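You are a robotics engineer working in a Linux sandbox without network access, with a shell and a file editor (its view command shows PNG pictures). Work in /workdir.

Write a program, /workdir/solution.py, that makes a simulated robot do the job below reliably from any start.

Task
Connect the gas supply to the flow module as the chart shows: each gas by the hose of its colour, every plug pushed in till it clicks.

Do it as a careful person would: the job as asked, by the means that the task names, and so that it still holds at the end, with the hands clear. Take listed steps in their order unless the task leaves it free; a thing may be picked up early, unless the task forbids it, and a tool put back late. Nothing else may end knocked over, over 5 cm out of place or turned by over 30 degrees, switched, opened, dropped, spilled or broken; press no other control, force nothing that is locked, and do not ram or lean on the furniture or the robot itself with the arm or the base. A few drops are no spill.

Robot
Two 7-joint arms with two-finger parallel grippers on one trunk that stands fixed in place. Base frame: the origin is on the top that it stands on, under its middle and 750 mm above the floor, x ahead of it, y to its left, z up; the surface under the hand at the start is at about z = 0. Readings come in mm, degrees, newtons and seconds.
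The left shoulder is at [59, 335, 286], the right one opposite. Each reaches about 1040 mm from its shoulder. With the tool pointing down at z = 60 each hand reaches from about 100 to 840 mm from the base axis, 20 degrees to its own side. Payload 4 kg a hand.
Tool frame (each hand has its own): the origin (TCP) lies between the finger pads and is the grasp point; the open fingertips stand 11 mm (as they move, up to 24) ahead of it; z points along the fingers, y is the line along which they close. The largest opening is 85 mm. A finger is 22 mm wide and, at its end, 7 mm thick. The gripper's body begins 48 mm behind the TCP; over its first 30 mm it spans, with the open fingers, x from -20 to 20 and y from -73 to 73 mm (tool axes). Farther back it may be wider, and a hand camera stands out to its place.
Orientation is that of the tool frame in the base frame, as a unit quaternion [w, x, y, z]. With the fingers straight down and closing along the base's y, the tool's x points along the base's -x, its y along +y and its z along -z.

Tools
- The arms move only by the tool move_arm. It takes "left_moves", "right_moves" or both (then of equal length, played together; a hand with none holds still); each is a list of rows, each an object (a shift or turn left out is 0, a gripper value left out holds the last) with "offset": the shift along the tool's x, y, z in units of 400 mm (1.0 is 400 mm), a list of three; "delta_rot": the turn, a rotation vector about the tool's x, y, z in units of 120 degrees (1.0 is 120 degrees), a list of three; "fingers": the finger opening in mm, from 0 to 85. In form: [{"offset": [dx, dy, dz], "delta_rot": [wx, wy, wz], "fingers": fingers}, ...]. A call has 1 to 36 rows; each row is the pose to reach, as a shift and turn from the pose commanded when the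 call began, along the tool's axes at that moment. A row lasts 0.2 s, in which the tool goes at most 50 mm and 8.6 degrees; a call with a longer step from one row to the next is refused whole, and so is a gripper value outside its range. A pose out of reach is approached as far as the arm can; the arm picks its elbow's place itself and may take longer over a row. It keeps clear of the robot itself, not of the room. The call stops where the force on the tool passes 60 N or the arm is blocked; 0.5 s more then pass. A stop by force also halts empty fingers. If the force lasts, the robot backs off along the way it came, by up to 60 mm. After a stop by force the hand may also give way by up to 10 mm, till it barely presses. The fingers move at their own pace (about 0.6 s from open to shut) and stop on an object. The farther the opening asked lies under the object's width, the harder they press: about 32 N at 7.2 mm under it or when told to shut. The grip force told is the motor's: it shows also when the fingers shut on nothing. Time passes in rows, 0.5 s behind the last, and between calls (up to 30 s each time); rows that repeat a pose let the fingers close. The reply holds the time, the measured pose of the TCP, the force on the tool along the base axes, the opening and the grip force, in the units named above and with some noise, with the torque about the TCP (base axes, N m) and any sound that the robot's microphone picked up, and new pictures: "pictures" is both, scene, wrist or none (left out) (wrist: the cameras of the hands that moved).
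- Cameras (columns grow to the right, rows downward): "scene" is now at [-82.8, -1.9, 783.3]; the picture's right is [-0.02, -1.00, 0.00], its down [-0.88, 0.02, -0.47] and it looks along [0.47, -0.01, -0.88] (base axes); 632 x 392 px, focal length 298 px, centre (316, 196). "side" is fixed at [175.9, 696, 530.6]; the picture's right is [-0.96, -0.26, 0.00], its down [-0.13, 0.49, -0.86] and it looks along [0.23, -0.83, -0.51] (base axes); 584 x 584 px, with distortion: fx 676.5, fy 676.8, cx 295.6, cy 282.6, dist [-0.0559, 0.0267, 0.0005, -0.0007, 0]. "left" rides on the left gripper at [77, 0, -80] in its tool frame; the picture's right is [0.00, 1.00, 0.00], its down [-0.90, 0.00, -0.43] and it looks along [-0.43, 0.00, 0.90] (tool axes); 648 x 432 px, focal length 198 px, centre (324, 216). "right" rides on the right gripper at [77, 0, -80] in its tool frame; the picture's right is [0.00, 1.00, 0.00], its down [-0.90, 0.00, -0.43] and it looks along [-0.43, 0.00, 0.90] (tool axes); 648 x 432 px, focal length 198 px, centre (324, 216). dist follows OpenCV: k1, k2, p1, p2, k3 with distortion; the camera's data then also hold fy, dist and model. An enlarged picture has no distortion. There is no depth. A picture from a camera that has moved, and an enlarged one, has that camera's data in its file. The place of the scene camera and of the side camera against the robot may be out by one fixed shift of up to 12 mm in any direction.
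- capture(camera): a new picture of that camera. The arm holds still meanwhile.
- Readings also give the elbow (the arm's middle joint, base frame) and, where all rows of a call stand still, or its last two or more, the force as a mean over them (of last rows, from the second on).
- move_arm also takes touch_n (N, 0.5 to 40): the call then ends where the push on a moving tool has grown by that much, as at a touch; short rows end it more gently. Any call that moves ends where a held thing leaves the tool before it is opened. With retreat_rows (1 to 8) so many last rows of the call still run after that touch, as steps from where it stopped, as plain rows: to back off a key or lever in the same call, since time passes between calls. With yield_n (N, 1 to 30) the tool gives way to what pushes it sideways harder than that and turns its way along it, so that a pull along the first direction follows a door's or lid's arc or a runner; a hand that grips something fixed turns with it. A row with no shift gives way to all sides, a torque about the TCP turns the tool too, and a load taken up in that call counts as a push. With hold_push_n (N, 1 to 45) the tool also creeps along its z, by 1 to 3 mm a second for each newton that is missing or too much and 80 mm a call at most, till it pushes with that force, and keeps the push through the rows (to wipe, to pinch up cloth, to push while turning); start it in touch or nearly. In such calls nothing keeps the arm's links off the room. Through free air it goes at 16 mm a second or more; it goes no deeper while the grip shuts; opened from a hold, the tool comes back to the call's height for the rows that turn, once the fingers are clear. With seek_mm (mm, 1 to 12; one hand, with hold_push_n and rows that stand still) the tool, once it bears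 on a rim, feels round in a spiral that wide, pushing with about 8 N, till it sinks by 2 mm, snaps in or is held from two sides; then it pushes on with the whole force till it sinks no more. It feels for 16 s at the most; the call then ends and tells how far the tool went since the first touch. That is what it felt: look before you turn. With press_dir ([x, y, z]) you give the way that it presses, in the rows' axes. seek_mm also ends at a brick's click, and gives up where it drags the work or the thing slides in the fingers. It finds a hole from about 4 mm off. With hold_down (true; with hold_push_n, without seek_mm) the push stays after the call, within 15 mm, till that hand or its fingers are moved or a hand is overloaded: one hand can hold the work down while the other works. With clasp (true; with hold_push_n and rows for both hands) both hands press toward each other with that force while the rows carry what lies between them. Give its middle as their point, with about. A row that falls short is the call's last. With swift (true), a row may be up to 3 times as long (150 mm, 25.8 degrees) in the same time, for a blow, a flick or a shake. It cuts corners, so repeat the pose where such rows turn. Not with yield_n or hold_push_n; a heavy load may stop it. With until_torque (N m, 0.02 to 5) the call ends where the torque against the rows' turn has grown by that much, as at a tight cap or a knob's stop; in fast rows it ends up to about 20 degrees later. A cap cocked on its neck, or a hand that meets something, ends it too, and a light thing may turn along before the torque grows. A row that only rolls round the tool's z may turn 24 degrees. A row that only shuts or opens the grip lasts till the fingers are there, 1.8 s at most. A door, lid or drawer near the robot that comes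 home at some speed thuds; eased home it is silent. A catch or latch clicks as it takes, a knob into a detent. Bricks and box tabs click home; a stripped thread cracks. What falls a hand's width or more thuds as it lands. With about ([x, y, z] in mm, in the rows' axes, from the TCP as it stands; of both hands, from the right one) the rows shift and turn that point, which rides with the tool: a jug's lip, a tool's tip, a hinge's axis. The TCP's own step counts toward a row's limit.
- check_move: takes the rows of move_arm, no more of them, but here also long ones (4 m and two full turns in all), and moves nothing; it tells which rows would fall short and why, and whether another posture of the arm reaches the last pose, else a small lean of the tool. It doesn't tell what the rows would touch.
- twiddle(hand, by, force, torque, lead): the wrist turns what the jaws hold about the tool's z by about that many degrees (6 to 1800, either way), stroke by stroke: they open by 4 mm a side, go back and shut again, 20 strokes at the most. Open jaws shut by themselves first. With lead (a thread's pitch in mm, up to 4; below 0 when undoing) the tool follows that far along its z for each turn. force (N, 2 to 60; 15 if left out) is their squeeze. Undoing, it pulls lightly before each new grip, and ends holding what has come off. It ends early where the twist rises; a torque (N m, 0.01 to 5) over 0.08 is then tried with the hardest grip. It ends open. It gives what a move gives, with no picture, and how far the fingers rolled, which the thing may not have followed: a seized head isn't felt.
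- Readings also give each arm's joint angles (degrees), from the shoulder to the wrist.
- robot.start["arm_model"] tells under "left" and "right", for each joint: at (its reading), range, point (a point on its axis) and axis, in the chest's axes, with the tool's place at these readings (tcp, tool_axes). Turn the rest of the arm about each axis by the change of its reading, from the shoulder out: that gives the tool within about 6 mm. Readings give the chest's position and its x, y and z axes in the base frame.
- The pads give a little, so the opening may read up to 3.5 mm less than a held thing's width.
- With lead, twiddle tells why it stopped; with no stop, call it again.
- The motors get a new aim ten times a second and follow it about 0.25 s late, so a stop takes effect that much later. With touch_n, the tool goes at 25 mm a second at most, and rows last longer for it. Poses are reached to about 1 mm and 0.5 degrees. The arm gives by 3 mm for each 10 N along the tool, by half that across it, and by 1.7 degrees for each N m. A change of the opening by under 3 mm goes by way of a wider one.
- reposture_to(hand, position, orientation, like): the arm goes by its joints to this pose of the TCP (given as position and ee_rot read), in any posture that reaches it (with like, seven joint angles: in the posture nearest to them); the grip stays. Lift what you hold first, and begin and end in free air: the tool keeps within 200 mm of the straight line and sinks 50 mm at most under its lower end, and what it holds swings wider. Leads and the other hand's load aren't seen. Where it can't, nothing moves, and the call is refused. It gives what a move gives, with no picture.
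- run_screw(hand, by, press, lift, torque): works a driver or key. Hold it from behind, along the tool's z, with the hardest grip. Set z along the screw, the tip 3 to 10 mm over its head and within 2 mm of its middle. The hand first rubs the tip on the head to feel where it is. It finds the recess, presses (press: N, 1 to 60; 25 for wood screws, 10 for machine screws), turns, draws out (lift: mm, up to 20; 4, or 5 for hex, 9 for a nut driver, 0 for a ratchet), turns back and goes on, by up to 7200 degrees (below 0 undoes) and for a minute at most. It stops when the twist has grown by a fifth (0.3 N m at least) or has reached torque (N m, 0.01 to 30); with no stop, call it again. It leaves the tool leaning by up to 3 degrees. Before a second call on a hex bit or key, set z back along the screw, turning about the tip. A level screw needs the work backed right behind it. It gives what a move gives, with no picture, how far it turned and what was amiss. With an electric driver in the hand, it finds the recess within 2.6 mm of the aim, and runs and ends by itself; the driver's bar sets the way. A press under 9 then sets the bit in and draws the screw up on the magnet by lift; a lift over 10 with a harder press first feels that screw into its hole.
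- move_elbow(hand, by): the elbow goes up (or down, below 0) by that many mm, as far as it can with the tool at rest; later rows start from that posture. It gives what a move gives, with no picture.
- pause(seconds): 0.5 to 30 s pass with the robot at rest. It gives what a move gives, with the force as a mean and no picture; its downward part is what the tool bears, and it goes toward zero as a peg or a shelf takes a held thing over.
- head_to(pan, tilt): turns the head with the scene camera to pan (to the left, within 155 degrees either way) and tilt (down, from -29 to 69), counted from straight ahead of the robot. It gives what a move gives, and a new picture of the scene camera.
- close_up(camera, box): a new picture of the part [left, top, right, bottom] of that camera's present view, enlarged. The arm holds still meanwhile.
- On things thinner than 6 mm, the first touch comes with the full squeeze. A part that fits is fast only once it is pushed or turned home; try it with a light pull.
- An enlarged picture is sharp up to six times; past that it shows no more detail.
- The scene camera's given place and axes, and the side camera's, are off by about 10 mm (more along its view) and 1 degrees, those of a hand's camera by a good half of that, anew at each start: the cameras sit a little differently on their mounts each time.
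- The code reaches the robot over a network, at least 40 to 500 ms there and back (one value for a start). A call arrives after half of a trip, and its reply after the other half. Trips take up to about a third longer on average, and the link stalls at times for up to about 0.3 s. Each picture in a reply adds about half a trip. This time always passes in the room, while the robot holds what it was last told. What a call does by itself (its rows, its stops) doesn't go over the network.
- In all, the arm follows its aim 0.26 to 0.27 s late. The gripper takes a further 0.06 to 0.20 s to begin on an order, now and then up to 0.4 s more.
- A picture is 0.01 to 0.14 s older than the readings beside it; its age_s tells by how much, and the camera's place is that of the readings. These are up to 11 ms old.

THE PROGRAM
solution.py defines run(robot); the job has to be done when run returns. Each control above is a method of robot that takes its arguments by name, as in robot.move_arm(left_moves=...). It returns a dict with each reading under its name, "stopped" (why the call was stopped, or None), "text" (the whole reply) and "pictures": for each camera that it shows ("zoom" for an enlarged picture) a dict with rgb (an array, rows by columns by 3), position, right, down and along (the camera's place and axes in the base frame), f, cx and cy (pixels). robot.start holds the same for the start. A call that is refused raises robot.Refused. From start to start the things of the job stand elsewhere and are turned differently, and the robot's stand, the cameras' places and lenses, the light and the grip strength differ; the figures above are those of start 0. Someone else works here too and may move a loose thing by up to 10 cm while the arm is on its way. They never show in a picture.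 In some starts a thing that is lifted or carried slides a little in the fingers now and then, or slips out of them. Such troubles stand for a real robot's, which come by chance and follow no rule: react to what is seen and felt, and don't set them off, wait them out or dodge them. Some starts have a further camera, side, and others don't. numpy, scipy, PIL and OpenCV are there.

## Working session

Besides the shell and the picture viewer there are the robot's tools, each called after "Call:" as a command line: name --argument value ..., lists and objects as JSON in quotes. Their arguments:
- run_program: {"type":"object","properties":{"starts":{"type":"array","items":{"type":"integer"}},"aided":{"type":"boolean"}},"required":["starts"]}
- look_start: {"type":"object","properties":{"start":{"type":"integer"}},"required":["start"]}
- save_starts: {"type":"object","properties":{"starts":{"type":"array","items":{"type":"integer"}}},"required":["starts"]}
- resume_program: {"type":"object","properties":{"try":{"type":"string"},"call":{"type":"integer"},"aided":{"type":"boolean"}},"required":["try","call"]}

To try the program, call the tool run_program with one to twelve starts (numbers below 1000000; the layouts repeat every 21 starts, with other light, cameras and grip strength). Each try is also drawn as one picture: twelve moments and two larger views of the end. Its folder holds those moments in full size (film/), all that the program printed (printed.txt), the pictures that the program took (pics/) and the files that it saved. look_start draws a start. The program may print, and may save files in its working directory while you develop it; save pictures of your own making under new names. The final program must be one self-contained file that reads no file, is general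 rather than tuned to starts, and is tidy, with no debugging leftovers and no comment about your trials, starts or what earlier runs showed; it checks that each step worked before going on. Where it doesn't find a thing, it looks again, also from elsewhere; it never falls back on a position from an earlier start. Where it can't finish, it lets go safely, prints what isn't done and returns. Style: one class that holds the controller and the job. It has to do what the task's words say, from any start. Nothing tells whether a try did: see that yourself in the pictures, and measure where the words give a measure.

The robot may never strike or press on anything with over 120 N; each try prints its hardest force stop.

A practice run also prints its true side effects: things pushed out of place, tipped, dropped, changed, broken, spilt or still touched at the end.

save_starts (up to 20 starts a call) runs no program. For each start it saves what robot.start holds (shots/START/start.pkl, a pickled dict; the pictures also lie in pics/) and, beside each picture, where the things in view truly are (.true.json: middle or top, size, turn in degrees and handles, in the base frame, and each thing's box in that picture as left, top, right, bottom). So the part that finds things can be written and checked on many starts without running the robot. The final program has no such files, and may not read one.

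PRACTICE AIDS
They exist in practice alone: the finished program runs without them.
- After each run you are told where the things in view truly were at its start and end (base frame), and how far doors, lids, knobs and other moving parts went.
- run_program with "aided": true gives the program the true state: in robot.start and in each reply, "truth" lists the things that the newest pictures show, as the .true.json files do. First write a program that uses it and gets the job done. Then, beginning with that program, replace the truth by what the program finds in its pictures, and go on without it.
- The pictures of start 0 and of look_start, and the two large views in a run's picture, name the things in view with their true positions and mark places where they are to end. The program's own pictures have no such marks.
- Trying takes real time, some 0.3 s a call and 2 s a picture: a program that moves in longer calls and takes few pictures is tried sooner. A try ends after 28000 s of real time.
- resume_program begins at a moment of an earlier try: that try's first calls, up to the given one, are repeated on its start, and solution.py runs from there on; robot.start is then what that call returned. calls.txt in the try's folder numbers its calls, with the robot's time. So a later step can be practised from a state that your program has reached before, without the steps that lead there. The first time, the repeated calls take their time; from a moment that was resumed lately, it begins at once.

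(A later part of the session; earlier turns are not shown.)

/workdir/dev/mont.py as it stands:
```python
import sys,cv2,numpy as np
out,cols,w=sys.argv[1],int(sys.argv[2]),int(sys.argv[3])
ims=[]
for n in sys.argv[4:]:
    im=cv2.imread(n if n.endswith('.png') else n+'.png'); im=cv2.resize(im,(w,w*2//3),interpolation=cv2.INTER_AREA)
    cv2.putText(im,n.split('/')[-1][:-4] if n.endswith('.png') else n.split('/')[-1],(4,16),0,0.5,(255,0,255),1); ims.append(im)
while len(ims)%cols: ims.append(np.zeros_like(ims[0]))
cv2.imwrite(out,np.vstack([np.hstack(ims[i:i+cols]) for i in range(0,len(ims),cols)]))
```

```bash
cd /workdir; cut -c1-210 runs/008_start16/log.txt | head -120
```

```text
[20] calibrate left True [ -1.7   6.  -15.7   0.8  -0.    0.1] [ 425.6  154.    39.8   -0.1  425.7 -176.2   39.9   -0. ]
[36] calibrate right True [ 0.7  3.6 -0.8  0.2 -0.7  0.3] [ 423.6  153.8   39.8   -0.1  423.2 -176.2   39.8   -0. ]
[40] prepare None ['brown', 'red', 'blue', 'green', 'yellow', 'blue', 'brown', 'yellow', 'red', 'green']
[42] survey gaps {}
[42] NEXT seated 0 loose 10 red at [384.3  80.5] yaw -71 sc 1.60 -> (0, 1) right reach 0 pose [379.   82.2  25.9 -31.4  20.    0. ] open 42 cost -0.63 d001_map.jpg
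[48]  refined red at [383.5  82.8] yaw -69 sc 1.58 -> (0, 1) right reach 0 pose [378.2  84.2  25.9 -29.   20.    0. ] open 42 cost 2.64 d002_near.jpg
[53]    play STOP stopped in row 10 (right hand): the force on the tool changed by as much as was asked; the commanded pose now  heard None {'right': array([ 1.4, -0.6,  3.7, -0. , -0.3, -0. ])} {'right': [0.3,
[53]  touch -1.3
[55]  take True 13.9
[57]  hold [-2.5 -1.1 22.7 20.7] exp [ 0.9  0.  20.9 20.3] w 13.9
[60]  hold [-2.5 -1.1 22.7 20.7] exp [-2.5 -1.1 22.7 20.7] w 13.9
[65]    play STOP stopped in row 2 (right hand): it sank and bears again, or is held from two sides; the commanded pose is now t heard snap {'right': array([15.6,  0.7,  0.8,  0.2, -2.8, -1. ])} {'right': [-1.8
[65]  push True {'seek_mm': 4} [10.2, 0.1, 0.5] [395.  202.   60.6  -0.2  18.1  -0.9]
[65]  INSERT red (0, 1) True
[71] survey gaps {'01': 0.0}
[71] NEXT seated 1 loose 9 red at [350.9  63.9] yaw -65 sc 1.62 -> (1, 3) right reach 0 pose [350.1  65.6  25.4 -64.8  12.    0. ] open 24 cost 0.29 d003_map.jpg
[76]  refined red at [350.7  66.2] yaw -65 sc 1.58 -> (1, 3) right reach 0 pose [349.9  67.9  25.4 -64.8  12.    0. ] open 24 cost 0.33 d004_near.jpg
[82]    play STOP stopped in row 10 (right hand): the force on the tool changed by as much as was asked; the commanded pose now  heard None {'right': array([ 0.7,  0.1,  5.2, -0.2,  0. ,  0.2])} {'right': [-0.7
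[82]  touch 0.2
[84]  take True 13.6
[86]  hold [ 2.3 -1.1 20.4 11.1] exp [ 1.5  0.  19.5 11.9] w 13.6
[91]  hold [ 2.7 -1.1 19.9 10.5] exp [ 2.3 -1.1 20.4 11.1] w 13.7
[96]    play STOP stopped in row 2 (right hand): it sank and bears again, or is held from two sides; the commanded pose is now t heard snap {'right': array([17.4,  0.2,  1.8,  0.6, -1.8, -0.3])} {'right': [-1.0
[96]  push True {'seek_mm': 4} [9.7, 0.0, 0.9] [ 403.7 -221.    61.3    0.5    8.6   -0.3]
[96]  INSERT red (1, 3) True
[102] survey gaps {'01': 0.2, '13': -0.2}
[102] NEXT seated 2 loose 8 green at [288.9 -45.1] yaw -90 sc 1.60 -> (0, 3) right reach 0 pose [288.9 -43.2  25.4 -90.   12.    0. ] open 24 cost 0.75 d005_map.jpg
[108]  refined green at [289.1 -43. ] yaw -86 sc 1.60 -> (0, 3) right reach 0 pose [289.  -41.1  25.4 -85.8  12.    0. ] open 24 cost 0.29 d006_near.jpg
[113]    play STOP stopped in row 9 (right hand): the force on the tool changed by as much as was asked; the commanded pose now l heard None {'right': array([ 1.6,  1.5,  5.5,  0.2, -0.3,  0. ])} {'right': [-0.
[113]  touch 0.5
[115]  take True 13.9
[117]  hold [ 2.8 -0.9 20.4 12.2] exp [ 2.6 -0.  19.3 12.2] w 13.9
[122]  hold [ 2.8 -0.8 20.4 11.8] exp [ 2.8 -0.9 20.4 12.2] w 13.9
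[127]    play STOP stopped in row 2 (right hand): it sank and bears again, or is held from two sides; the commanded pose is now t heard snap {'right': array([18.2,  0.3,  0.7,  0.4, -3.3, -0.4])} {'right': [-1.
[127]  push True {'seek_mm': 4} [9.3, 0.0, 1.1] [404.4 109.4  61.3   0.3   8.7  -0.8]
[127]  INSERT green (0, 3) True
[133] survey gaps {'01': 0.6, '03': 0.6, '13': 0.2}
[133] NEXT seated 3 loose 7 blue at [ 345.5 -104.5] yaw 85 sc 1.65 -> (1, 0) left reach 0 pose [ 345.3 -106.4   25.4   84.6   12.     0. ] open 24 cost 0.74 d007_map.jpg
[139]  refined blue at [ 348.7 -104.7] yaw 85 sc 1.61 -> (1, 0) left reach 0 pose [ 348.6 -106.5   25.4   84.6   12.     0. ] open 24 cost 0.28 d008_near.jpg
[144]    play STOP stopped in row 9 (left hand): the force on the tool changed by as much as was asked; the commanded pose now li heard None {'left': array([-1. , -0.1,  5.2,  0.4,  0.1, -0. ])} {'left': [-0.3,
[144]  touch 0.2
[146]  take True 14.0
[148]  hold [-0.5 -1.3 20.  10.7] exp [ 2.4  0.  19.3 12.1] w 14.0
[153]  hold [-0.2 -1.4 19.5 10.7] exp [-0.5 -1.3 20.  10.7] w 14.0
[158]    play STOP stopped in row 2 (left hand): it sank and bears again, or is held from two sides; the commanded pose is now th heard snap {'left': array([17. , -0.6,  1.7,  0.4, -3. ,  0.8])} {'left': [-1.4,
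[158]  push True {'seek_mm': 4} [10.1, -0.6, 1.1] [403.7 -83.3  61.1   0.    7.5   1. ]
[158]  INSERT blue (1, 0) True
[164] survey gaps {'01': -0.4, '03': -0.8, '10': -0.8, '13': -0.4}
[164] NEXT seated 4 loose 6 brown at [ 234.2 -114.5] yaw 87 sc 1.62 -> (1, 1) left reach 0 pose [ 234.1 -116.4   25.4   87.    12.     0. ] open 24 cost 0.93 d009_map.jpg
[169]  refined brown at [ 233.9 -115.3] yaw 87 sc 1.62 -> (1, 1) left reach 0 pose [ 233.8 -117.3   25.4   87.    12.     0. ] open 24 cost 0.29 d010_near.jpg
[174]    play STOP stopped in row 10 (left hand): the force on the tool changed by as much as was asked; the commanded pose now l heard None {'left': array([-1.6,  0.4,  5.3,  0.1,  0.2, -0. ])} {'left': [0.6, 
[174]  touch 0.3
[176]  take True 13.8
[178]  hold [-0.2 -1.4 20.4 11.7] exp [ 2.5  0.  19.3 11.5] w 13.8
[183]  hold [-0.7 -1.3 21.  10.9] exp [-0.2 -1.4 20.4 11.7] w 13.8
[189]    play STOP stopped in row 2 (left hand): it sank and bears again, or is held from two sides; the commanded pose is now th heard snap {'left': array([17.9, -0.7,  0.7, -0.3, -2.8,  1.1])} {'left': [-0.9,
[189]  push True {'seek_mm': 4} [9.5, -0.3, 0.6] [ 403.8 -129.3   61.4   -0.1    7.9    1.2]
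[189]  INSERT brown (1, 1) True
[194] survey gaps {'01': -0.8, '03': -0.4, '10': -0.6, '11': 0.0, '13': -0.6}
[194] NEXT seated 5 loose 5 brown at [187.6 -23.9] yaw 94 sc 1.63 -> (0, 0) left reach 0 pose [187.7 -25.8  25.4  93.6  12.    0. ] open 24 cost 1.05 d011_map.jpg
[200]  refined brown at [186.7 -25.1] yaw 97 sc 1.62 -> (0, 0) left reach 0 pose [186.9 -27.   25.4  97.2  12.    0. ] open 24 cost 0.56 d012_near.jpg
[205]    play STOP stopped in row 10 (left hand): the force on the tool changed by as much as was asked; the commanded pose now l heard None {'left': array([ 0.5, -0.6,  5.2,  0.1,  0.2,  0. ])} {'left': [0.2, 
[205]  touch 0.2
[206]  take True 14.0
[208]  hold [-0.5 -1.4 20.1 13.4] exp [ 2.6 -0.  19.2 12.2] w 14.0
[214]  hold [-0.2 -1.4 19.8 13.4] exp [-0.5 -1.4 20.1 13.4] w 14.0
[220]    play STOP stopped in row 2 (left hand): it sank and bears again, or is held from two sides; the commanded pose is now th heard snap {'left': array([16.9,  0.8,  1.3, -0.2, -2.2, -0.5])} {'left': [-0.8,
[220]  push True {'seek_mm': 4} [7.0, 0.4, 1.0] [402.4 247.7  60.4  -0.8  11.1  -0. ]
[220]  INSERT brown (0, 0) True
[226] survey gaps {'00': 0.4, '01': 0.0, '03': -0.4, '10': -0.2, '11': 0.2, '13': -0.4}
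[226] NEXT seated 6 loose 4 blue at [ 391.6 -103.9] yaw 96 sc 1.20 -> (0, 2) left reach 174 pose [ 354.9 -264.4   23.6   33.     0.     0. ] open 16 cost 1.70 d013_map.jpg
[235]    play STOP stopped in row 9 (left hand): the force on the tool changed by as much as was asked; the commanded pose now li heard None {'left': array([-0.6,  0.1,  5.7,  0.2, -0. , -0.1])} {'left': [-1.6,
[235]  touch 0.7
[237]  take True 3.7
[243]    play STOP stopped in row 7 (left hand): the force on the tool changed by as much as was asked; the commanded pose now li heard None {'left': array([ 1.1, -0.3,  9.7, -0.3,  0. , -0.4])} {'left': [0.2, 
[243]  touch 4.7
[248]  LAID [191.1  61.8 150.1 -39.4   0.2  -0.3]
[250] survey gaps {'00': 0.4, '01': -0.2, '03': -0.2, '10': 0.0, '11': 0.4, '13': 0.2}
[250] NEXT seated 6 loose 4 yellow at [116.8  -1.5] yaw -83 sc 1.64 -> (0, 4) right reach -0 pose [ 120.1   -0.1   25.9 -112.8   20.     0. ] open 38 cost 4.41 d014_map.jpg
[258]  refined yellow at [115.   -0.2] yaw -77 sc 1.55 -> (0, 4) right reach -0 pose [ 119.3    1.1   25.9 -116.8   20.     0. ] open 42 cost 5.89 d015_near.jpg
[263]    play STOP stopped in row 11 (right hand): the force on the tool changed by as much as was asked; the commanded pose now  heard None {'right': array([-1.2,  2.6,  3.8,  0.1, -0.3, -0.1])} {'right': [-1.
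[263]  touch -1.2
[265]  take True 14.1
[267]  hold [ 1.2 -1.1 21.3 18.6] exp [ 4.6 -0.  19.6 20.2] w 14.1
[273]  hold [ 1.5 -1.  21.  19. ] exp [ 1.2 -1.1 21.3 18.6] w 14.1
[278]    play STOP stopped in row 2 (right hand): it sank and bears again, or is held from two sides; the commanded pose is now t heard snap {'right': array([17.8,  1.4, -0.4,  0.6, -3.5,  0.1])} {'right': [-1.
[278]  push True {'seek_mm': 4} [10.5, -0.1, -0.1] [400.8  63.   60.2   0.1  15.6   0.1]
[278]  INSERT yellow (0, 4) True
[284] survey gaps {'00': 0.8, '01': -0.2, '03': -0.2, '04': -0.4, '10': -0.4, '11': 0.0, '13': -0.4}
[284] NEXT seated 7 loose 3 blue at [270.5 -59.5] yaw -91 sc 1.60 -> (0, 2) right reach 174 pose [178.1  62.2  23.6  -0.6   0.    0. ] open 16 cost 4.89 d016_map.jpg
[292]    play STOP stopped in row 9 (right hand): the force on the tool changed by as much as was asked; the commanded pose now l heard None {'right': array([-0.4, -0.2,  5.7, -0.2, -0. ,  0.2])} {'right': [-0.
[292]  touch 0.7
[298]  take False 16.2
[300] survey gaps {'00': 1.2, '01': 0.6, '03': 0.2, '04': 0.0, '10': 0.0, '11': 0.4, '13': 0.0}
[300] NEXT seated 7 loose 3 yellow at [ 75.9 -11.5] yaw -87 sc 1.57 -> (1, 2) right reach 104 pose [  82.5   91.4   23.6 -100.5    0.     0. ] open 16 cost 4.99 d017_map.jpg
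[310]    play STOP stopped in row 8 (right hand): the force on the tool changed by as much as was asked; the commanded pose now l heard None {'right': array([-1.8,  0.3,  5.7, -0.1, -0. ,  0.2])} {'right': [0.9
[310]  touch 0.7
[312]  take True 3.3
[317]    play STOP stopped in row 9 (right hand): the force on the tool changed by as much as was asked; the commanded pose now l heard None {'right': array([-1.4,  0.1,  9.4,  0.1, -0.1, -0.1])} {'right': [-0.
[317]  touch 4.4
[322]  LAID [ 159.9  180.3  151.4 -113.6   -0.1   -0.1]
[326] survey gaps {'00': 1.0, '01': 0.6, '03': 0.6, '04': -0.4, '10': -0.2, '11': 0.6, '13': 0.2}
[326] NEXT seated 7 loose 3 yellow at [114.9  83.5] yaw -114 sc 1.57 -> (1, 2) right reach 0 pose [ 115.7   85.2   25.4 -114.    12.     0. ] open 24 cost 1.11 d018_map.jpg
[332]  refined yellow at [113.6  85.3] yaw -113 sc 1.50 -> (1, 2) right reach 0 pose [ 114.4   87.1   25.4 -113.4   12.     0. ] open 24 cost 0.38 d019_near.jpg
[337]    play STOP stopped in row 9 (right hand): the force on the tool changed by as much as was asked; the commanded pose now l heard None {'right': array([ 0.2, -1.2,  5.3,  0.4, -0.2,  0.2])} {'right': [-0.
[337]  touch 0.3
[338]  take True 13.8
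[340]  hold [ 4.5 -1.1 19.3 11.7] exp [ 2.2 -0.  19.3 11.9] w 13.8
[346]  hold [ 4.7 -1.  19.2  7.7] exp [ 4.5 -1.1 19.3 11.7] w 13.8
[352]    play STOP stopped in row 2 (right hand): it sank and bears again, or is held from two sides; the commanded pose is now t heard snap {'right': array([16.7,  0.8,  0.9, -0. , -1.7,  0.7])} {'right': [-0.
[352]  push True {'seek_mm': 4} [9.4, -0.1, 0.4] [ 407.  -174.9   60.6    0.2    6.     0.6]
[352]  INSERT yellow (1, 2) True
[357] survey gaps {'00': 1.2, '01': 0.6, '03': 0.6, '04': 0.0, '10': 0.2, '11': 0.6, '12': -0.2, '13': -0.2}
[357] NEXT seated 8 loose 2 green at [250.9 -50.5] yaw -74 sc 1.60 -> (1, 4) left reach 114 pose [219.9  59.   23.6 106.2   0.    0. ] open 16 cost 4.75 d020_map.jpg
[367]    play STOP stopped in row 10 (left hand): the force on the tool changed by as much as was asked; the commanded pose now l heard None {'left': array([ 3.1, -1.4,  5.6, -0.1, -0.1,  0.1])} {'left': [-0.3,
[367]  touch 0.6
[369]  take True 3.5
[372]    play STOP None heard None {'left': array([ -21.9, -132.6,   -0.9,    9. ,   -0.2,    0. ])} {'left': [0.0, 0.6, -0.5]}
[374]    play STOP None heard None {'left': array([ -19. , -125.6,    3.6,    8.4,   -0.1,    0.4])} {'left': [0.6, -0.4, -0.6]}
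[374]  touch inf
```

View /workdir/runs/008_start16/film.png

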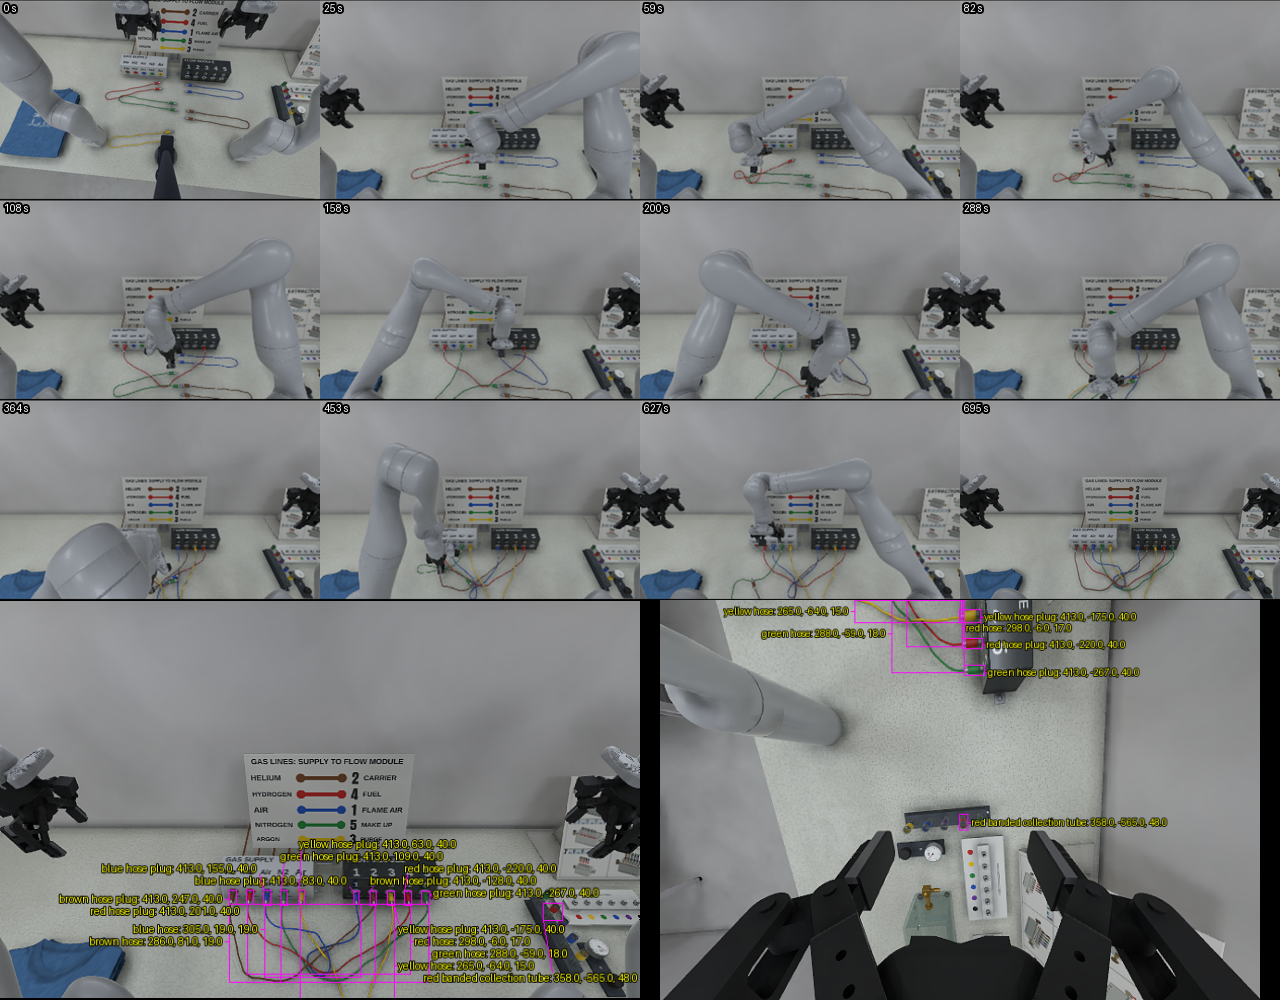

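```bash
cd /workdir; cat > dev/lg.py <<'E'
import sys,re
# compact log view: lg.py run from to
L=open(sys.argv[1]+'/log.txt').read().split('\n'); a=float(sys.argv[2]) if len(sys.argv)>2 else 0; b=float(sys.argv[3]) if len(sys.argv)>3 else 1e9
out=[]
for l in L:
    m=re.match(r'\[(\d+)\] +(.*)',l)
    if not m: continue
    t=int(m[1]); x=re.sub(r'\s+',' ',m[2]).replace('[ ','[').replace(' ]',']')
    if not a<=t<=b or x.startswith(('survey gaps','calibrate','prepare')): continue
    if x.startswith('play STOP') and ('as much as was asked' in x or 'heard snap' in x): continue
    if x.startswith('NEXT'):
        m=re.match(r'NEXT seated (\d+) loose (\d+) (\w+) at \[(\S+) (\S+)\] yaw (\S+) sc (\S+) -> \((\d), (\d)\) (\w+) reach (\S+) pose \[\S+ \S+ \S+ (\S+) (\S+) \S+\] open \S+ cost (\S+) d(\d+)',x)
        out.append('\n'+(f'{t} s{m[1]}l{m[2]} {m[3]}({float(m[4]):.0f},{float(m[5]):.0f},{m[6]})>{m[8]}{m[9]} {m[10][0].upper()} r{m[11]} y{float(m[12]):.0f} c{float(m[14]):.1f} d{m[15]}' if m else f'{t} {x}'))
    elif x.startswith('refined'): out.append('ref '+('None' if 'None' in x else re.search(r'cost (\S+)',x)[1]))
    elif x.startswith('hold'): out.append('h'+(re.match(r'hold (\[.*?\])',x)[1] if not x.startswith('hold None') else 'None w'+x.split()[-1]))
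    elif x.startswith('push'): out.append('push '+x.split()[1][0]+('' if x.split()[1]=='True' else str(re.findall(r'\[.*?\]',x)[:1])))
    elif x.startswith('INSERT'): out.append('INS '+x.split()[-1])
    elif x.startswith('LAID'): out.append('LAID '+','.join(f'{float(v):.0f}' for v in x[6:-1].split()[:4]))
    elif x.startswith('play'): out.append(re.sub(r'array|heard None|stopped in row \d+ \(\w+ hand\):|\'','',x)[5:150])
    elif x.startswith('touch'): 
        if abs(float(x.split()[1]))>2: out.append(x)
    elif x.startswith('take'):
        if 'False' in x: out.append(x)
    else: out.append(x[:120])
print(' | '.join(out))
E
python dev/lg.py runs/008_start16 355; echo; python dev/lg.py runs/008_start7 0 900
```

```text
357 s8l2 green(251,-50,-74)>14 L r114 y106 c4.8 d020 | STOP None  {left: ([-21.9, -132.6, -0.9, 9. , -0.2, 0.])} {left: [0.0, 0.6, -0.5]} | STOP None  {left: ([-19. , -125.6, 3.6, 8.4, -0.1, 0.4])} {left: [0.6, -0.4, -0.6]} | touch inf | LAID 250,205,149,96 | 
382 s8l2 blue(281,-41,-41)>02 L r114 y-14 c4.2 d021 | joints left [-90.8, -35.8, -146.6, 125.7, -40.8, 29.5, 169.6] | joints left [-93.0, -37.6, -149.6, 126.8, -43.9, 26.3, 172.5] | joints left [-93.4, -37.8, -149.5, 126.1, -43.9, 27.2, 172.3] | LAID 221,-299,149,66 | 
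407 s8l2 blue(249,-192,91)>02 L r-0 y71 c3.4 d022 | ref 3.50 | h[-4.5 -1.2 17.9 7.2] | joints left [-129.5, -26.5, -151.9, 127.8, -23.5, 23.8, 175.8] | joints left [-135.1, -30.1, -158.1, 128.0, -24.3, 18.5, 176.5] | h[-3.7 -1.2 16.9 8.4] | joints left [-137.9, -30.5, -160.8, 126.9, -20.2, 17.6, 173.1] | STOP  it sank and bears again, or is held from two sides; the commanded pose is now th  {left: ([15.1, -0.5, 1. , -0.1, -2.4, 0.2])} {left: [-0.9 | joints left [-139.9, -32.0, -160.6, 122.2, -19.3, 23.3, 173.7] | push F['[7.2, 0.0, 1.0]'] | ok None heard snap {left: ([3.2, 0.3, -2.1, -0.3, -2.2, 0.2])} {left: [-26.9, -1.4, 6.2]} | joints left [-141.0, -33.1, -160.8, 119.8, -18.9, 26.6, 174.3] | push T | INS True | joints left [-140.9, -33.1, -160.7, 119.9, -19.0, 26.5, 174.4] | STOP None  {left: ([12.7, -0.6, 1.3, 0.2, 1.8, -0.5])} {left: [0.1, 0.1, 0.8]} | joints left [-134.4, -22.3, -152.7, 113.6, -12.0, 41.9, 168.5] | 
443 s9l1 green(252,64,-137)>14 L r154 y103 c5.2 d024 | STOP  the arm was blocked; the commanded pose is now the measured one  {left: ([21.2, -66.1, 8.4, 0.5, -11.9, -1.])} {left: [11.0, -14.7, -0.2]} | STOP  the arm was blocked; the commanded pose is now the measured one  {left: ([18.2, -65.8, 11. , -0. , -12.4, -0.6])} {left: [11.4, -15.2, -0.6 | joints left [-123.4, -64.8, -86.4, 144.5, -75.2, 83.8, 168.4] | touch inf | joints left [-123.7, -64.5, -86.3, 144.6, -75.0, 83.8, 168.7] | joints left [-123.8, -64.2, -86.8, 144.6, -76.1, 84.2, 169.0] | STOP None  {left: ([-7.2, 8.7, -0.8, 0.4, 2.4, 1.3])} {left: [1.4, 0.0, 0.1]} | LAID 290,250,148,98 | push F['[400.8 247.2 58.8 0.7 10.6 -0.5]'] | STOP None  {right: ([18. , -3.6, -0.7, -1. , 1.5, 0.4])} {right: [-1.2, -0.2, -0.4]} | PRESS (0, 0) 1.600000000000004 | push F['[401.2 109.2 59.8 0.6 10.8 -0.2]'] |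 STOP None  {right: ([15.6, -0.8, 0.7, -0.6, 1.3, 0.5])} {right: [0.3, 0.4, 0.4]} | PRESS (0, 3) 5.200000000000006 | INSPECT 0 False [1.6, 0.8, 0.2, 5.2, 0.4] d025_insp.jpg | 
499 s9l1 green(273,80,-129)>14 R r194 y-70 c5.4 d026 | LAID 252,343,150,-85 | STOP None  {right: ([-12. , 325.4, -212. , -80.5, 4.5, 0.2])} {right: [-0.1, -0.7, 1.5]} | INSPECT 0 True [1.0, 0.8, 0.4, 0.6, 0.2] d027_insp.jpg | INSPECT 1 True [0.6, 0.8, 1.0, 0.6, None] d028_insp.jpg | 
528 s9l1 green(290,162,-67)>14 L r64 y118 c4.8 d029 | STOP None  {left: ([6.1, 2.4, -0.3, -0.2, 0.1, -0.1])} {left: [0.8, 0.9, -0.3]} | 
537 s9l1 green(293,160,-74)>14 L r34 y111 c4.2 d030 | STOP None  {left: ([103.5, 19.3, 0.1, -44.8, -0.1, -0.3])} {left: [3.9, 1.2, 0.4]} | STOP None  {left: ([99.8, 16.7, 4.5, -42.8, 0.1, -0.3])} {left: [4.2, 0.7, 0.4]} | touch inf | STOP None  {left: ([6.3, 1.1, -1.3, -0.2, -1. , -0.8])} {left: [17.3, -2.6, -9.6]} | LAID 236,183,149,135 | 
562 s9l1 green(228,114,-90)>14 L r114 y76 c4.5 d031 | NOT in reach (array([237.5, 226.7, 23.6, 76.5, 0. , 0.]),) | 
569 s9l1 green(228,114,-90)>14 R r114 y-108 c5.6 d032 | LAID 293,285,152,-111 | 
595 s9l1 green(250,178,-115)>14 R r0 y-115 c2.7 d033 | ref 3.77 | touch 2.4 | hNone w13.9 | ok None heard pop {right: ([2.5, -0.5, 0.4, -0. , 0. , 0.1])} {right: [-0.6, -0.5, 0.0]} | touch 4.1 | LAID 138,165,151,0 | INSPECT 0 True [None, 0.8, 0.4, 0.6, 0.2] d035_insp.jpg | 
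628 s8l2 brown(234,223,27)>00 R r-0 y17 c0.5 d036 | ref 0.19 | h[0.1 -1.2 20.8 11.9] | h[-0.2 -1.1 21.1 11.5] | push T | INS True | 
654 s9l1 green(192,138,-57)>14 R r0 y-57 c1.9 d038 | ref 0.52 | h[2. -1.1 20.1 12.7] | h[2.1 -1. 19.9 11.7] | push T | INS True | INSPECT 0 True [0.8, 0.8, 0.2, 0.4, 0.2] d040_insp.jpg | INSPECT 1 True [0.6, 1.0, 0.6, 0.6, 0.0] d041_insp.jpg

joints right [68.3, 29.3, 15.5, 103.8, -6.6, 36.4, 169.3] | 
45 s0l10 red(372,24,-84)>01 R r0 y-54 c-0.8 d001 | ref 2.06 | h[0.8 -1.4 20.4 18.7] | h[0.9 -1.3 20.3 18.7] | push T | INS True | 
76 s1l9 red(331,20,-75)>13 R r0 y-75 c0.6 d003 | ref 0.62 | h[2.1 -1.2 18.8 11.3] | h[2.8 -1.1 18.1 11.5] | push T | INS True | 
108 s2l8 blue(353,-157,62)>10 L r0 y62 c0.7 d005 | ref 0.20 | h[1.3 -0.2 18.7 11.7] | h[1.9 -0.3 17.9 11.9] | push T | INS True | 
141 s3l7 blue(317,-120,45)>02 L r0 y45 c0.2 d007 | ref 0.15 | h[1. -0.1 18.8 11.7] | h[1.4 -0.2 18.3 11.7] | push T | INS True | 
172 s4l6 brown(264,-172,62)>11 L r0 y72 c1.5 d009 | ref 0.40 | h[3. 0. 18.6 12.8] | h[3.4 -0.2 18.2 12.8] | push T | INS True | 
205 s5l5 yellow(149,6,-55)>04 R r-0 y-65 c2.8 d011 | ref 2.48 | h[-2. -1.5 19.2 12.7] | h[-1.1 -1.4 18.2 13.5] | push T | INS True | 
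237 s6l4 brown(231,-120,66)>00 L r34 y66 c3.7 d013 | LAID 250,-255,151,98 | 
266 s6l3 brown(246,-217,97)>00 L r0 y97 c0.6 d014 | ref 0.32 | h[0.2 0. 19.3 12.6] | h[0.9 -0.1 18.6 13.] | push T | INS True | 
299 s7l3 green(197,-64,-52)>03 R r74 y-61 c5.0 d016 | LAID 233,149,148,-100 | 
327 s7l3 green(210,74,-96)>03 R r0 y-96 c1.3 d017 | ref 0.56 | hNone w14.0 | LAID 302,-16,152,0 | 
357 s7l3 green(329,-19,-24)>03 R r0 y-24 c0.4 d019 | ref 0.08 | h[0.3 -1.6 20. 13.2] | h[0.9 -1.4 19.3 13.6] | push T | INS True | 
387 s8l2 yellow(75,70,-137)>12 R r0 y-137 c1.5 d021 | ref 0.59 | h[4.3 -1.3 18.4 11.1] | h[4.6 -1.1 18.2 11.3] | push T | INS True | joints right [-150.8, -15.3, -162.0, 123.6, -6.5, 33.3, 173.5] | 
421 s9l1 green(235,-76,-62)>14 R r204 y-71 c6.0 d023 | STOP None  {right: ([7.4, -5.7, -0.3, -0.1, 0.8, 0.5])} {right: [9.2, -9.2, 1.3]} | touch 7.6 | LAID 241,207,151,-90 | 
447 s9l1 green(261,-32,-93)>14 R r184 y-38 c5.7 d024 | touch 3.2 | take False 23.6 | 
462 s9l1 green(260,-33,-92)>14 L r194 y124 c7.0 d025 | STOP None  {left: ([26.6, -83. , 4.5, 16.5, -2.2, -0.7])} {left: [17.9, -17.1, 0.4]} | STOP None heard pop {left: ([13.3, -66.9, 5.7, 15.6, -0.3, -0.])} {left: [-0.1, 0.1, 0.6]} | touch inf | LAID 250,204,151,110 | INSPECT 0 True [0.6, 0.2, 0.2, None, 0.2] d026_insp.jpg | 
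492 s8l2 green(358,68,-28)>03 R r0 y-28 c0.2 d027 | ref 0.88 | hNone w14.1 | LAID 316,0,150,-0 | 
518 s8l2 green(316,-4,-13)>03 R r0 y-13 c0.4 d029 | ref 0.04 | h[2.4 -1.4 18.8 14.] | h[2.8 -1.3 18.4 14.4] | push T | INS True | 
547 s9l1 green(257,-42,-105)>14 R r174 y-78 c6.0 d031 | LAID 250,315,150,-89 | 
574 s9l1 green(327,122,-60)>14 R r64 y-45 c3.9 d032 | LAID 190,194,149,-13 | 
598 s9l1 green(265,172,-12)>14 R r0 y-2 c1.0 d033 | ref 0.66 | h[0.8 -1.4 20.2 10.5] | STOP None  {right: ([-24.7, 25.3, 10.3, -0.8, 0.5, -0.6])} {right: [0.1, 0.0, -0.5]} | joints right [-170.6, -15.1, -174.1, 143.5, -0.4, 10.6, 175.9] | INS False | STOP None  {right: ([49. , -37.5, 0.8, -0.3, -1.2, -0.5])} {right: [0.4, 0.0, 0.1]} | joints right [-164.8, -14.5, -171.9, 145.2, -0.2, 9.7, 172.3] | STOP None  {right: ([48.1, -35.6, 49.1, -0.3, -1.7, -0.5])} {right: [0.7, 0.8, -0.4]} | joints right [-164.5, -15.0, -172.0, 144.9, -0.3, 10.1, 172.0] | touch inf | joints right [-164.5, -14.8, -171.9, 144.7, -0.3, 10.5, 172.0] | joints right [-164.5, -14.8, -172.0, 144.7, -0.3, 10.5, 172.1] | joints right [-147.6, -3.9, -155.4, 139.3, 0.6, 26.9, 171.2] | LAID 321,-276,150,-0 | 
627 s9l1 green(387,-262,-50)>14 R r144 y-18 c0.7 d035 | joints right [-133.3, -28.9, -158.3, 138.9, -37.1, 17.5, 169.9] | joints right [-138.2, -31.9, -164.9, 139.9, -41.6, 11.8, 173.8] | joints right [-138.0, -32.0, -164.6, 139.7, -41.3, 12.3, 173.7] | STOP None  {right: ([44.2, -10.4, 1.5, 3.2, -0.3, -0.4])} {right: [-0.7, -0.3, -0.7]} | joints right [-92.9, -33.0, -128.5, 144.8, -63.3, 28.6, 175.4] | STOP None  {right: ([33.8, -5.8, 5.1, 2.2, -0.1, -0.5])} {right: [0.7, -0.4, -0.2]} | joints right [-84.8, -36.4, -120.6, 145.0, -66.4, 33.7, 175.7] | touch inf | joints right [-84.8, -36.0, -120.4, 145.2, -66.0, 33.7, 175.6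] | joints right [-84.8, -36.2, -120.5, 145.1, -66.2, 33.7, 175.6] | LAID 177,-142,150,-26 | 
649 s9l1 green(314,-192,-20)>14 R r34 y-24 c3.6 d036 | joints right [-115.5, -29.2, -133.1, 136.8, -45.1, 30.4, 175.1] | joints right [-127.6, -30.1, -149.4, 138.7, -46.6, 20.5, 175.1] | joints right [-137.4, -32.3, -161.3, 139.5, -47.2, 13.5, 175.4] | joints right [-136.8, -32.3, -160.3, 139.2, -46.4, 14.7, 174.9] | STOP None  {right: ([88.5, -0.3, -0.9, -13.3, -0.1, -0.2])} {right: [0.2, -1.5, 0.8]} | joints right [-127.6, -26.8, -157.0, 145.1, -45.2, 14.3, 175.3] | STOP None  {right: ([85.9, 0.3, 3.1, -12.8, -0.6, -0.4])} {right: [-0.3, 0.0, -0.6]} | joints right [-127.4, -26.9, -156.9, 145.0, -44.8, 14.9, 175.3] | touch inf | joints right [-126.6, -26.7, -156.1, 144.8, -44.1, 15.4, 174.5] | joints right [-126.7, -26.7, -156.2, 144.8, -44.1, 15.4, 174.6] | LAID 233,-179,150,-17 | 
670 s9l1 green(285,-168,-57)>14 R r154 y-117 c7.8 d037 | STOP  the arm was blocked; the commanded pose is now the measured one  {right: ([25.8, -61.3, -1.2, 2.4, 9. , 5.])} {right: [3.2, -13.1, 0.9]} | STOP  the arm was blocked; the commanded pose is now the measured one  {right: ([28. , -59.4, -0.1, 3.9, 8.7, 5.4])} {right: [2.0, -13.6, 1.7]} | touch inf | STOP None  {right: ([-5.1, 9.7, 3.2, 0.3, -1.9, -0.5])} {right: [0.8, 0.1, 0.0]} | LAID 301,75,153,-100 | 
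697 s9l1 green(248,-67,-96)>14 R r214 y-10 c6.6 d038 | STOP  the arm was blocked; the commanded pose is now the measured one  {right: ([33. , 36.4, 3. , 0.5, 5.3, 0.8])} {right: [7.8, 12.4, -7.6]} | joints right [-125.2, -35.4, -171.0, 116.9, -10.9, 15.2, 176.5] | STOP  the arm was blocked; the commanded pose is now the measured one  {right: ([31.2, 34.4, 6.9, 0.1, 6. , 1.1])} {right: [8.2, 12.0, -6.6]} | joints right [-127.2, -34.9, -173.6, 118.3, -6.1, 13.2, 171.8] | touch inf | joints right [-127.2, -34.8, -173.7, 118.4, -6.1, 13.2, 171.8] | joints right [-127.0, -35.1, -173.9, 117.8, -6.0, 13.6, 171.7] | STOP None  {right: ([-3.4, -9.5, 2.3, -0.7, -0.1, -0.1])} {right: [-0.4, 0.7, -0.8]} | joints right [-123.5, -21.0, -169.1, 115.5, -3.4, 30.2, 169.4] | LAID 345,4,151,33 | STOP None  {right: ([8.1, 2.6, 1.1, 0.5, -1.1, -0.2])} {right: [-22.0, -0.5, 7.8]} | push F['[403. 58.8 58.9 0.4 10.9 -0.3]'] | STOP None  {right: ([13.3, -2.3, -0.2, -0.5, 0.9, 0.4])} {right: [0.8, -0.9, 0.1]} | PRESS (0, 3) 7.20000000000001 | INSPECT 0 False [0.8, 0.4, 0.4, 7.2, 0.4] d039_insp.jpg | 
737 s9l1 green(243,-76,-100)>14 R r114 y2 c5.2 d040 | touch 4.2 | take False 23.7 | 
750 s9l1 green(243,-76,-106)>14 R r64 y-115 c5.9 d041 | STOP None  {right: ([36.9, 39.7, -2. , -21.6, -0.3, 0.1])} {right: [0.5, 0.3, 0.0]} | STOP None  {right: ([34.7, 37.9, 2.2, -20.3, 0.1, 0.3])} {right: [-0.9, -0.1, -0.4]} | touch inf | LAID 165,-128,149,-55 | 
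775 s9l1 green(189,-166,-92)>14 R r0 y-92 c1.4 d042 | ref 0.91 | h[2.8 -1.5 19.4 11.8] | STOP None  {right: ([-62.9, 51.9, 10. , -26.1, -0.3, -0.2])} {right: [-0.1, -0.1, -0.8]} | joints right [-116.3, -20.7, -125.7, 144.9, -35.3, 16.4, 174.9] | INS False | STOP None  {right: ([11.7, -8.4, 1. , -22.7, -0.9, -0.4])} {right: [-0.3, 0.5, -0.8]} | joints right [-118.4, -19.9, -128.1, 144.9, -33.6, 16.1, 176.5] | STOP None  {right: ([11.6, -7.2, 50. , -21.7, -1.1, -0.4])} {right: [-0.1, 0.1, -0.7]} | joints right [-120.0, -19.6, -130.2, 145.1, -32.9, 15.3, 176.5] | touch inf | joints right [-120.1, -19.2, -130.5, 145.0, -31.3, 15.3, 174.9] | joints right [-120.1, -19.2, -130.5, 145.0, -31.3, 15.3, 174.9] | LAID 298,-260,150,-22 | 
803 s9l1 green(338,-228,-47)>14 R r104 y-38 c3.9 d044 | joints right [-115.9, -36.5, -141.8, 137.4, -61.2, 24.7, 169.3] | joints right [-115.9, -36.5, -141.8, 137.4, -61.2, 24.7, 169.3] | STOP None  {right: ([67.6, 36. , 0.6, -19.1, -0. , 0.1])} {right: [0.3, 0.7, 0.2]} | joints right [-117.9, -28.0, -147.0, 145.2, -54.8, 18.3, 176.1] | STOP None  {right: ([65.8, 34.8, 4.4, -18.3, -0.2, -0.2])} {right: [1.0, 0.2, -1.3]} | joints right [-117.6, -28.1, -146.7, 145.1, -54.0, 18.7, 176.1] | touch inf | joints right [-117.2, -27.9, -146.2, 145.0, -53.4, 18.9, 175.6] | joints right [-117.3, -27.9, -146.3, 145.0, -53.5, 18.9, 175.6] | LAID 227,-173,150,-24 | 
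824 s9l1 green(307,-196,-61)>14 R r0 y-61 c4.5 d045 | ref 3.79 | hNone w14.0 | STOP None  {right: ([21.5, 5.7, -0.8, -20.3, 0. , 0.])} {right: [0.4, 1.1, -0.5]} | STOP None  {right: ([21.3, 6.6, 49.1, -19.7, 0. , -0.])} {right: [-0.4, 0.4, -0.3]} | joints right [-82.1, -27.7, -110.8, 144.9, -45.4, 23.1, 169.4] | touch inf | LAID 247,-187,148,-20 | 
849 s9l1 green(266,-162,-74)>14 R r0 y-74 c1.1 d047 | ref 0.85 | h[2.5 -1.4 19.8 12.] | STOP None  {right: ([-22.5, 7.2, 9.9, -3. , 0. , -0.5])} {right: [-0.5, -0.3, -1.0]} | joints right [-176.5, -15.1, -176.2, 144.5, 1.0, 8.4, 176.1] | INS False | STOP None  {right: ([45.9, -47.8, -0.1, -2.5, -0. , -1.])} {right: [0.2, 0.0, -0.2]} | joints right [-171.5, -15.1, -173.3, 145.2, 1.7, 7.9, 173.6] | STOP None  {right: ([45. , -45.6, 48.8, -2.4, -0.5, -1.])} {right: [0.3, -0.1, 0.6]} | joints right [-170.9, -15.4, -173.2, 144.9, 1.6, 8.4, 173.2] | touch inf | joints right [-170.9, -15.2, -173.1, 144.8, 1.6, 8.6, 173.2] | joints right [-170.9, -15.2, -173.1, 144.8, 1.6, 8.7, 173.2] | joints right [-159.1, -3.2, -161.7, 140.0, 2.4, 25.5, 172.7] | LAID 328,-301,151,-2 | 
877 NEXT seated 9 loose 0 None d049_map.jpg | INSPECT 0 True [0.4, 0.2, 0.0, 0.4, -0.2] d050_insp.jpg | push F['[402.6 -271.6 60.8 -0.3 10.4 0.8]']
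```

```bash
cd /workdir; head -12 runs/008_start7/calls.txt | cut -c1-200; head -8 runs/008_start7/log.txt | cut -c1-200; cat runs/007_start{0,3,7,11}/printed.txt | cut -c1-150 | grep -v True; python dev/mont.py /tmp/a.png 3 520 runs/008_start16/film/*.png; ls runs/008_start16/film | head -20
```

```text
1 3.7 s move_arm
2 5.2 s head_to
3 5.4 s close_up
4 9.7 s move_arm
5 9.8 s close_up
6 13.0 s move_arm
7 13.1 s close_up
8 15.6 s move_arm
9 15.7 s close_up
10 19.3 s move_arm
11 19.5 s close_up
12 21.9 s move_arm
[22] calibrate left True [-1.8 -0.3 -8.6  0.6 -0.3  0. ] [ 426.1  105.3   40.2    0.1  426.1 -225.    40.3    0.1]
[32]    joints right [68.3, 29.3, 15.5, 103.8, -6.6, 36.4, 169.3]
[38] calibrate right True [ 4.2  3.6  3.3 -0.1 -0.2  0.1] [ 425.1  103.3   40.1   -0.   425.1 -226.6   40.2    0.1]
[42] prepare None ['brown', 'red', 'blue', 'green', 'yellow', 'blue', 'brown', 'yellow', 'red', 'green']
[45] survey gaps {}
[45] NEXT seated 0 loose 10 red at [371.6  24.5] yaw -84 sc 1.59 -> (0, 1) right reach 0 pose [367.8  28.1  25.9 -54.   20.    0. ] open 38 cost -0.75 d001_map.jpg
[51]  refined red at [371.3  24.8] yaw -78 sc 1.62 -> (0, 1) right reach 0 pose [367.1  27.9  25.9 -48.   20.    0. ] open 38 cost 2.06 d002_near.jpg
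[57]    play STOP stopped in row 10 (right hand): the force on the tool changed by as much as was asked; the commanded pose now  heard None {'right': array([ 0.4,  0.2,  4.3,  0.1,  0.1, -0. ])} {'rig
[7.6, -4.2, 53.2, 95.3, 3.5, 87.2, 175.5] [14.9, -4.7, 60.6, 95.1, 4.0, 87.2, 175.6]
[18.7, 23.8, -44.0, 81.3, 5.8, 86.9, 118.4] [292.6, 3.9, 324.8]
[20.4, 23.9, -41.6, 80.1, 5.1, 87.5, 119.2] [295.9, -0.1, 326.5]
[7.7, -4.2, 53.4, 95.6, 3.3, 86.9, 175.5] [-113.3, 35.8, -111.7, 92.9, 33.4, 100.0, 133.7]
[17.2, 30.3, -45.9, 73.0, 10.9, 91.4, 119.6] [343.7, 0.1, 325.4]
[-122.8, -25.3, -153.0, 74.0, -17.3, 93.6, 149.2] [343.8, -1.1, 324.1]
[3.8, -3.9, 49.7, 95.9, 2.9, 86.8, 175.5] [65.4, -40.5, 60.5, 95.6, 35.7, 104.2, 127.9]
[16.2, 26.2, -49.2, 79.9, 8.8, 87.8, 116.0] [298.5, 1.1, 325.0]
[49.2, 18.6, 2.5, 81.5, -9.5, 88.3, 134.4] [295.0, -2.0, 326.8]
[5.2, -4.2, 50.7, 95.9, 3.3, 86.7, 175.4] [9.3, -4.0, 55.4, 95.3, 3.3, 87.3, 175.7]
[17.9, 25.4, -46.4, 80.1, 7.4, 87.5, 116.8] [296.4, -0.9, 324.9]
[20.0, 24.1, -43.6, 80.8, 6.1, 87.0, 117.4] [290.2, 1.6, 324.6]
00_0s.png
01_25s.png
02_59s.png
03_82s.png
04_108s.png
05_158s.png
06_200s.png
07_288s.png
08_364s.png
09_453s.png
10_627s.png
11_695s.png
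```

View /workdir/runs/008_start7/film.png

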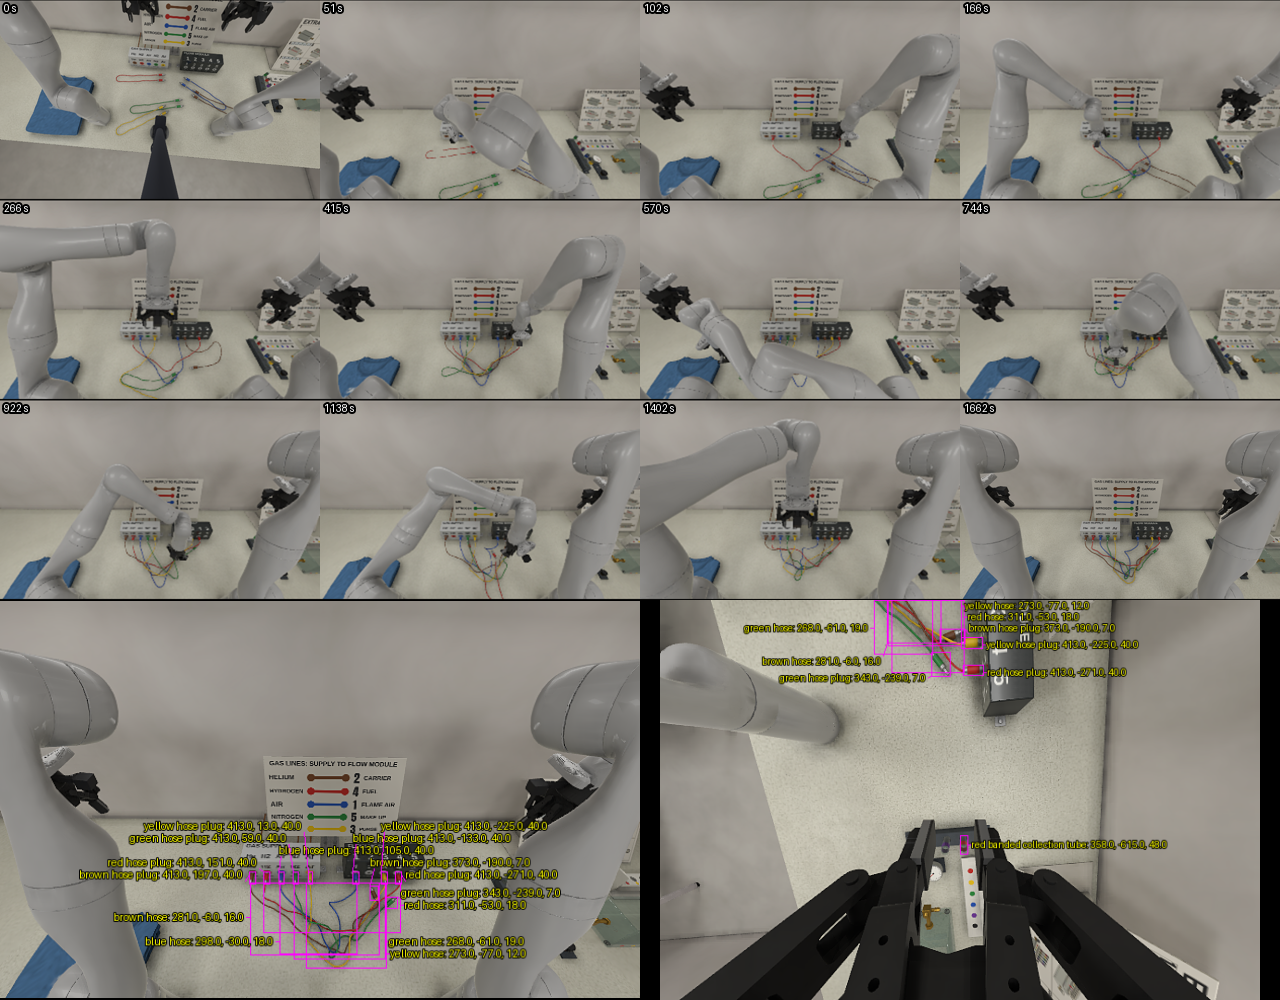

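```bash
cd /workdir; cat > dev/mm.py <<'E'
import sys,cv2,glob,numpy as np
run=sys.argv[1]; ims=[]
for n in sys.argv[2:]:
    f=glob.glob(f'{run}/d{int(n):03d}_*')[0]; im=cv2.imread(f)
    if 'map' in f: im=im[:-30,170:-170]
    im=cv2.resize(im,(530,int(530*im.shape[0]/im.shape[1])),interpolation=cv2.INTER_AREA) if 'near' not in f else cv2.resize(im,(345,345))
    o=np.zeros((350,530,3),np.uint8); h=min(350,im.shape[0]); o[:h,:im.shape[1]]=im[:h]
    cv2.putText(o,n,(4,340),0,.6,(255,0,255),2); ims.append(o)
while len(ims)%3: ims.append(ims[0]*0)
cv2.imwrite('/tmp/a.png',np.vstack([np.hstack(ims[i:i+3]) for i in range(0,len(ims),3)]))
E
python dev/mm.py runs/008_start16 3 5 7 9 11 13 14 16 20; cp /tmp/a.png /tmp/b.png; python dev/mm.py runs/008_start7 3 5 9 11 13 16 17 21 23
```

```text
(no output)
```

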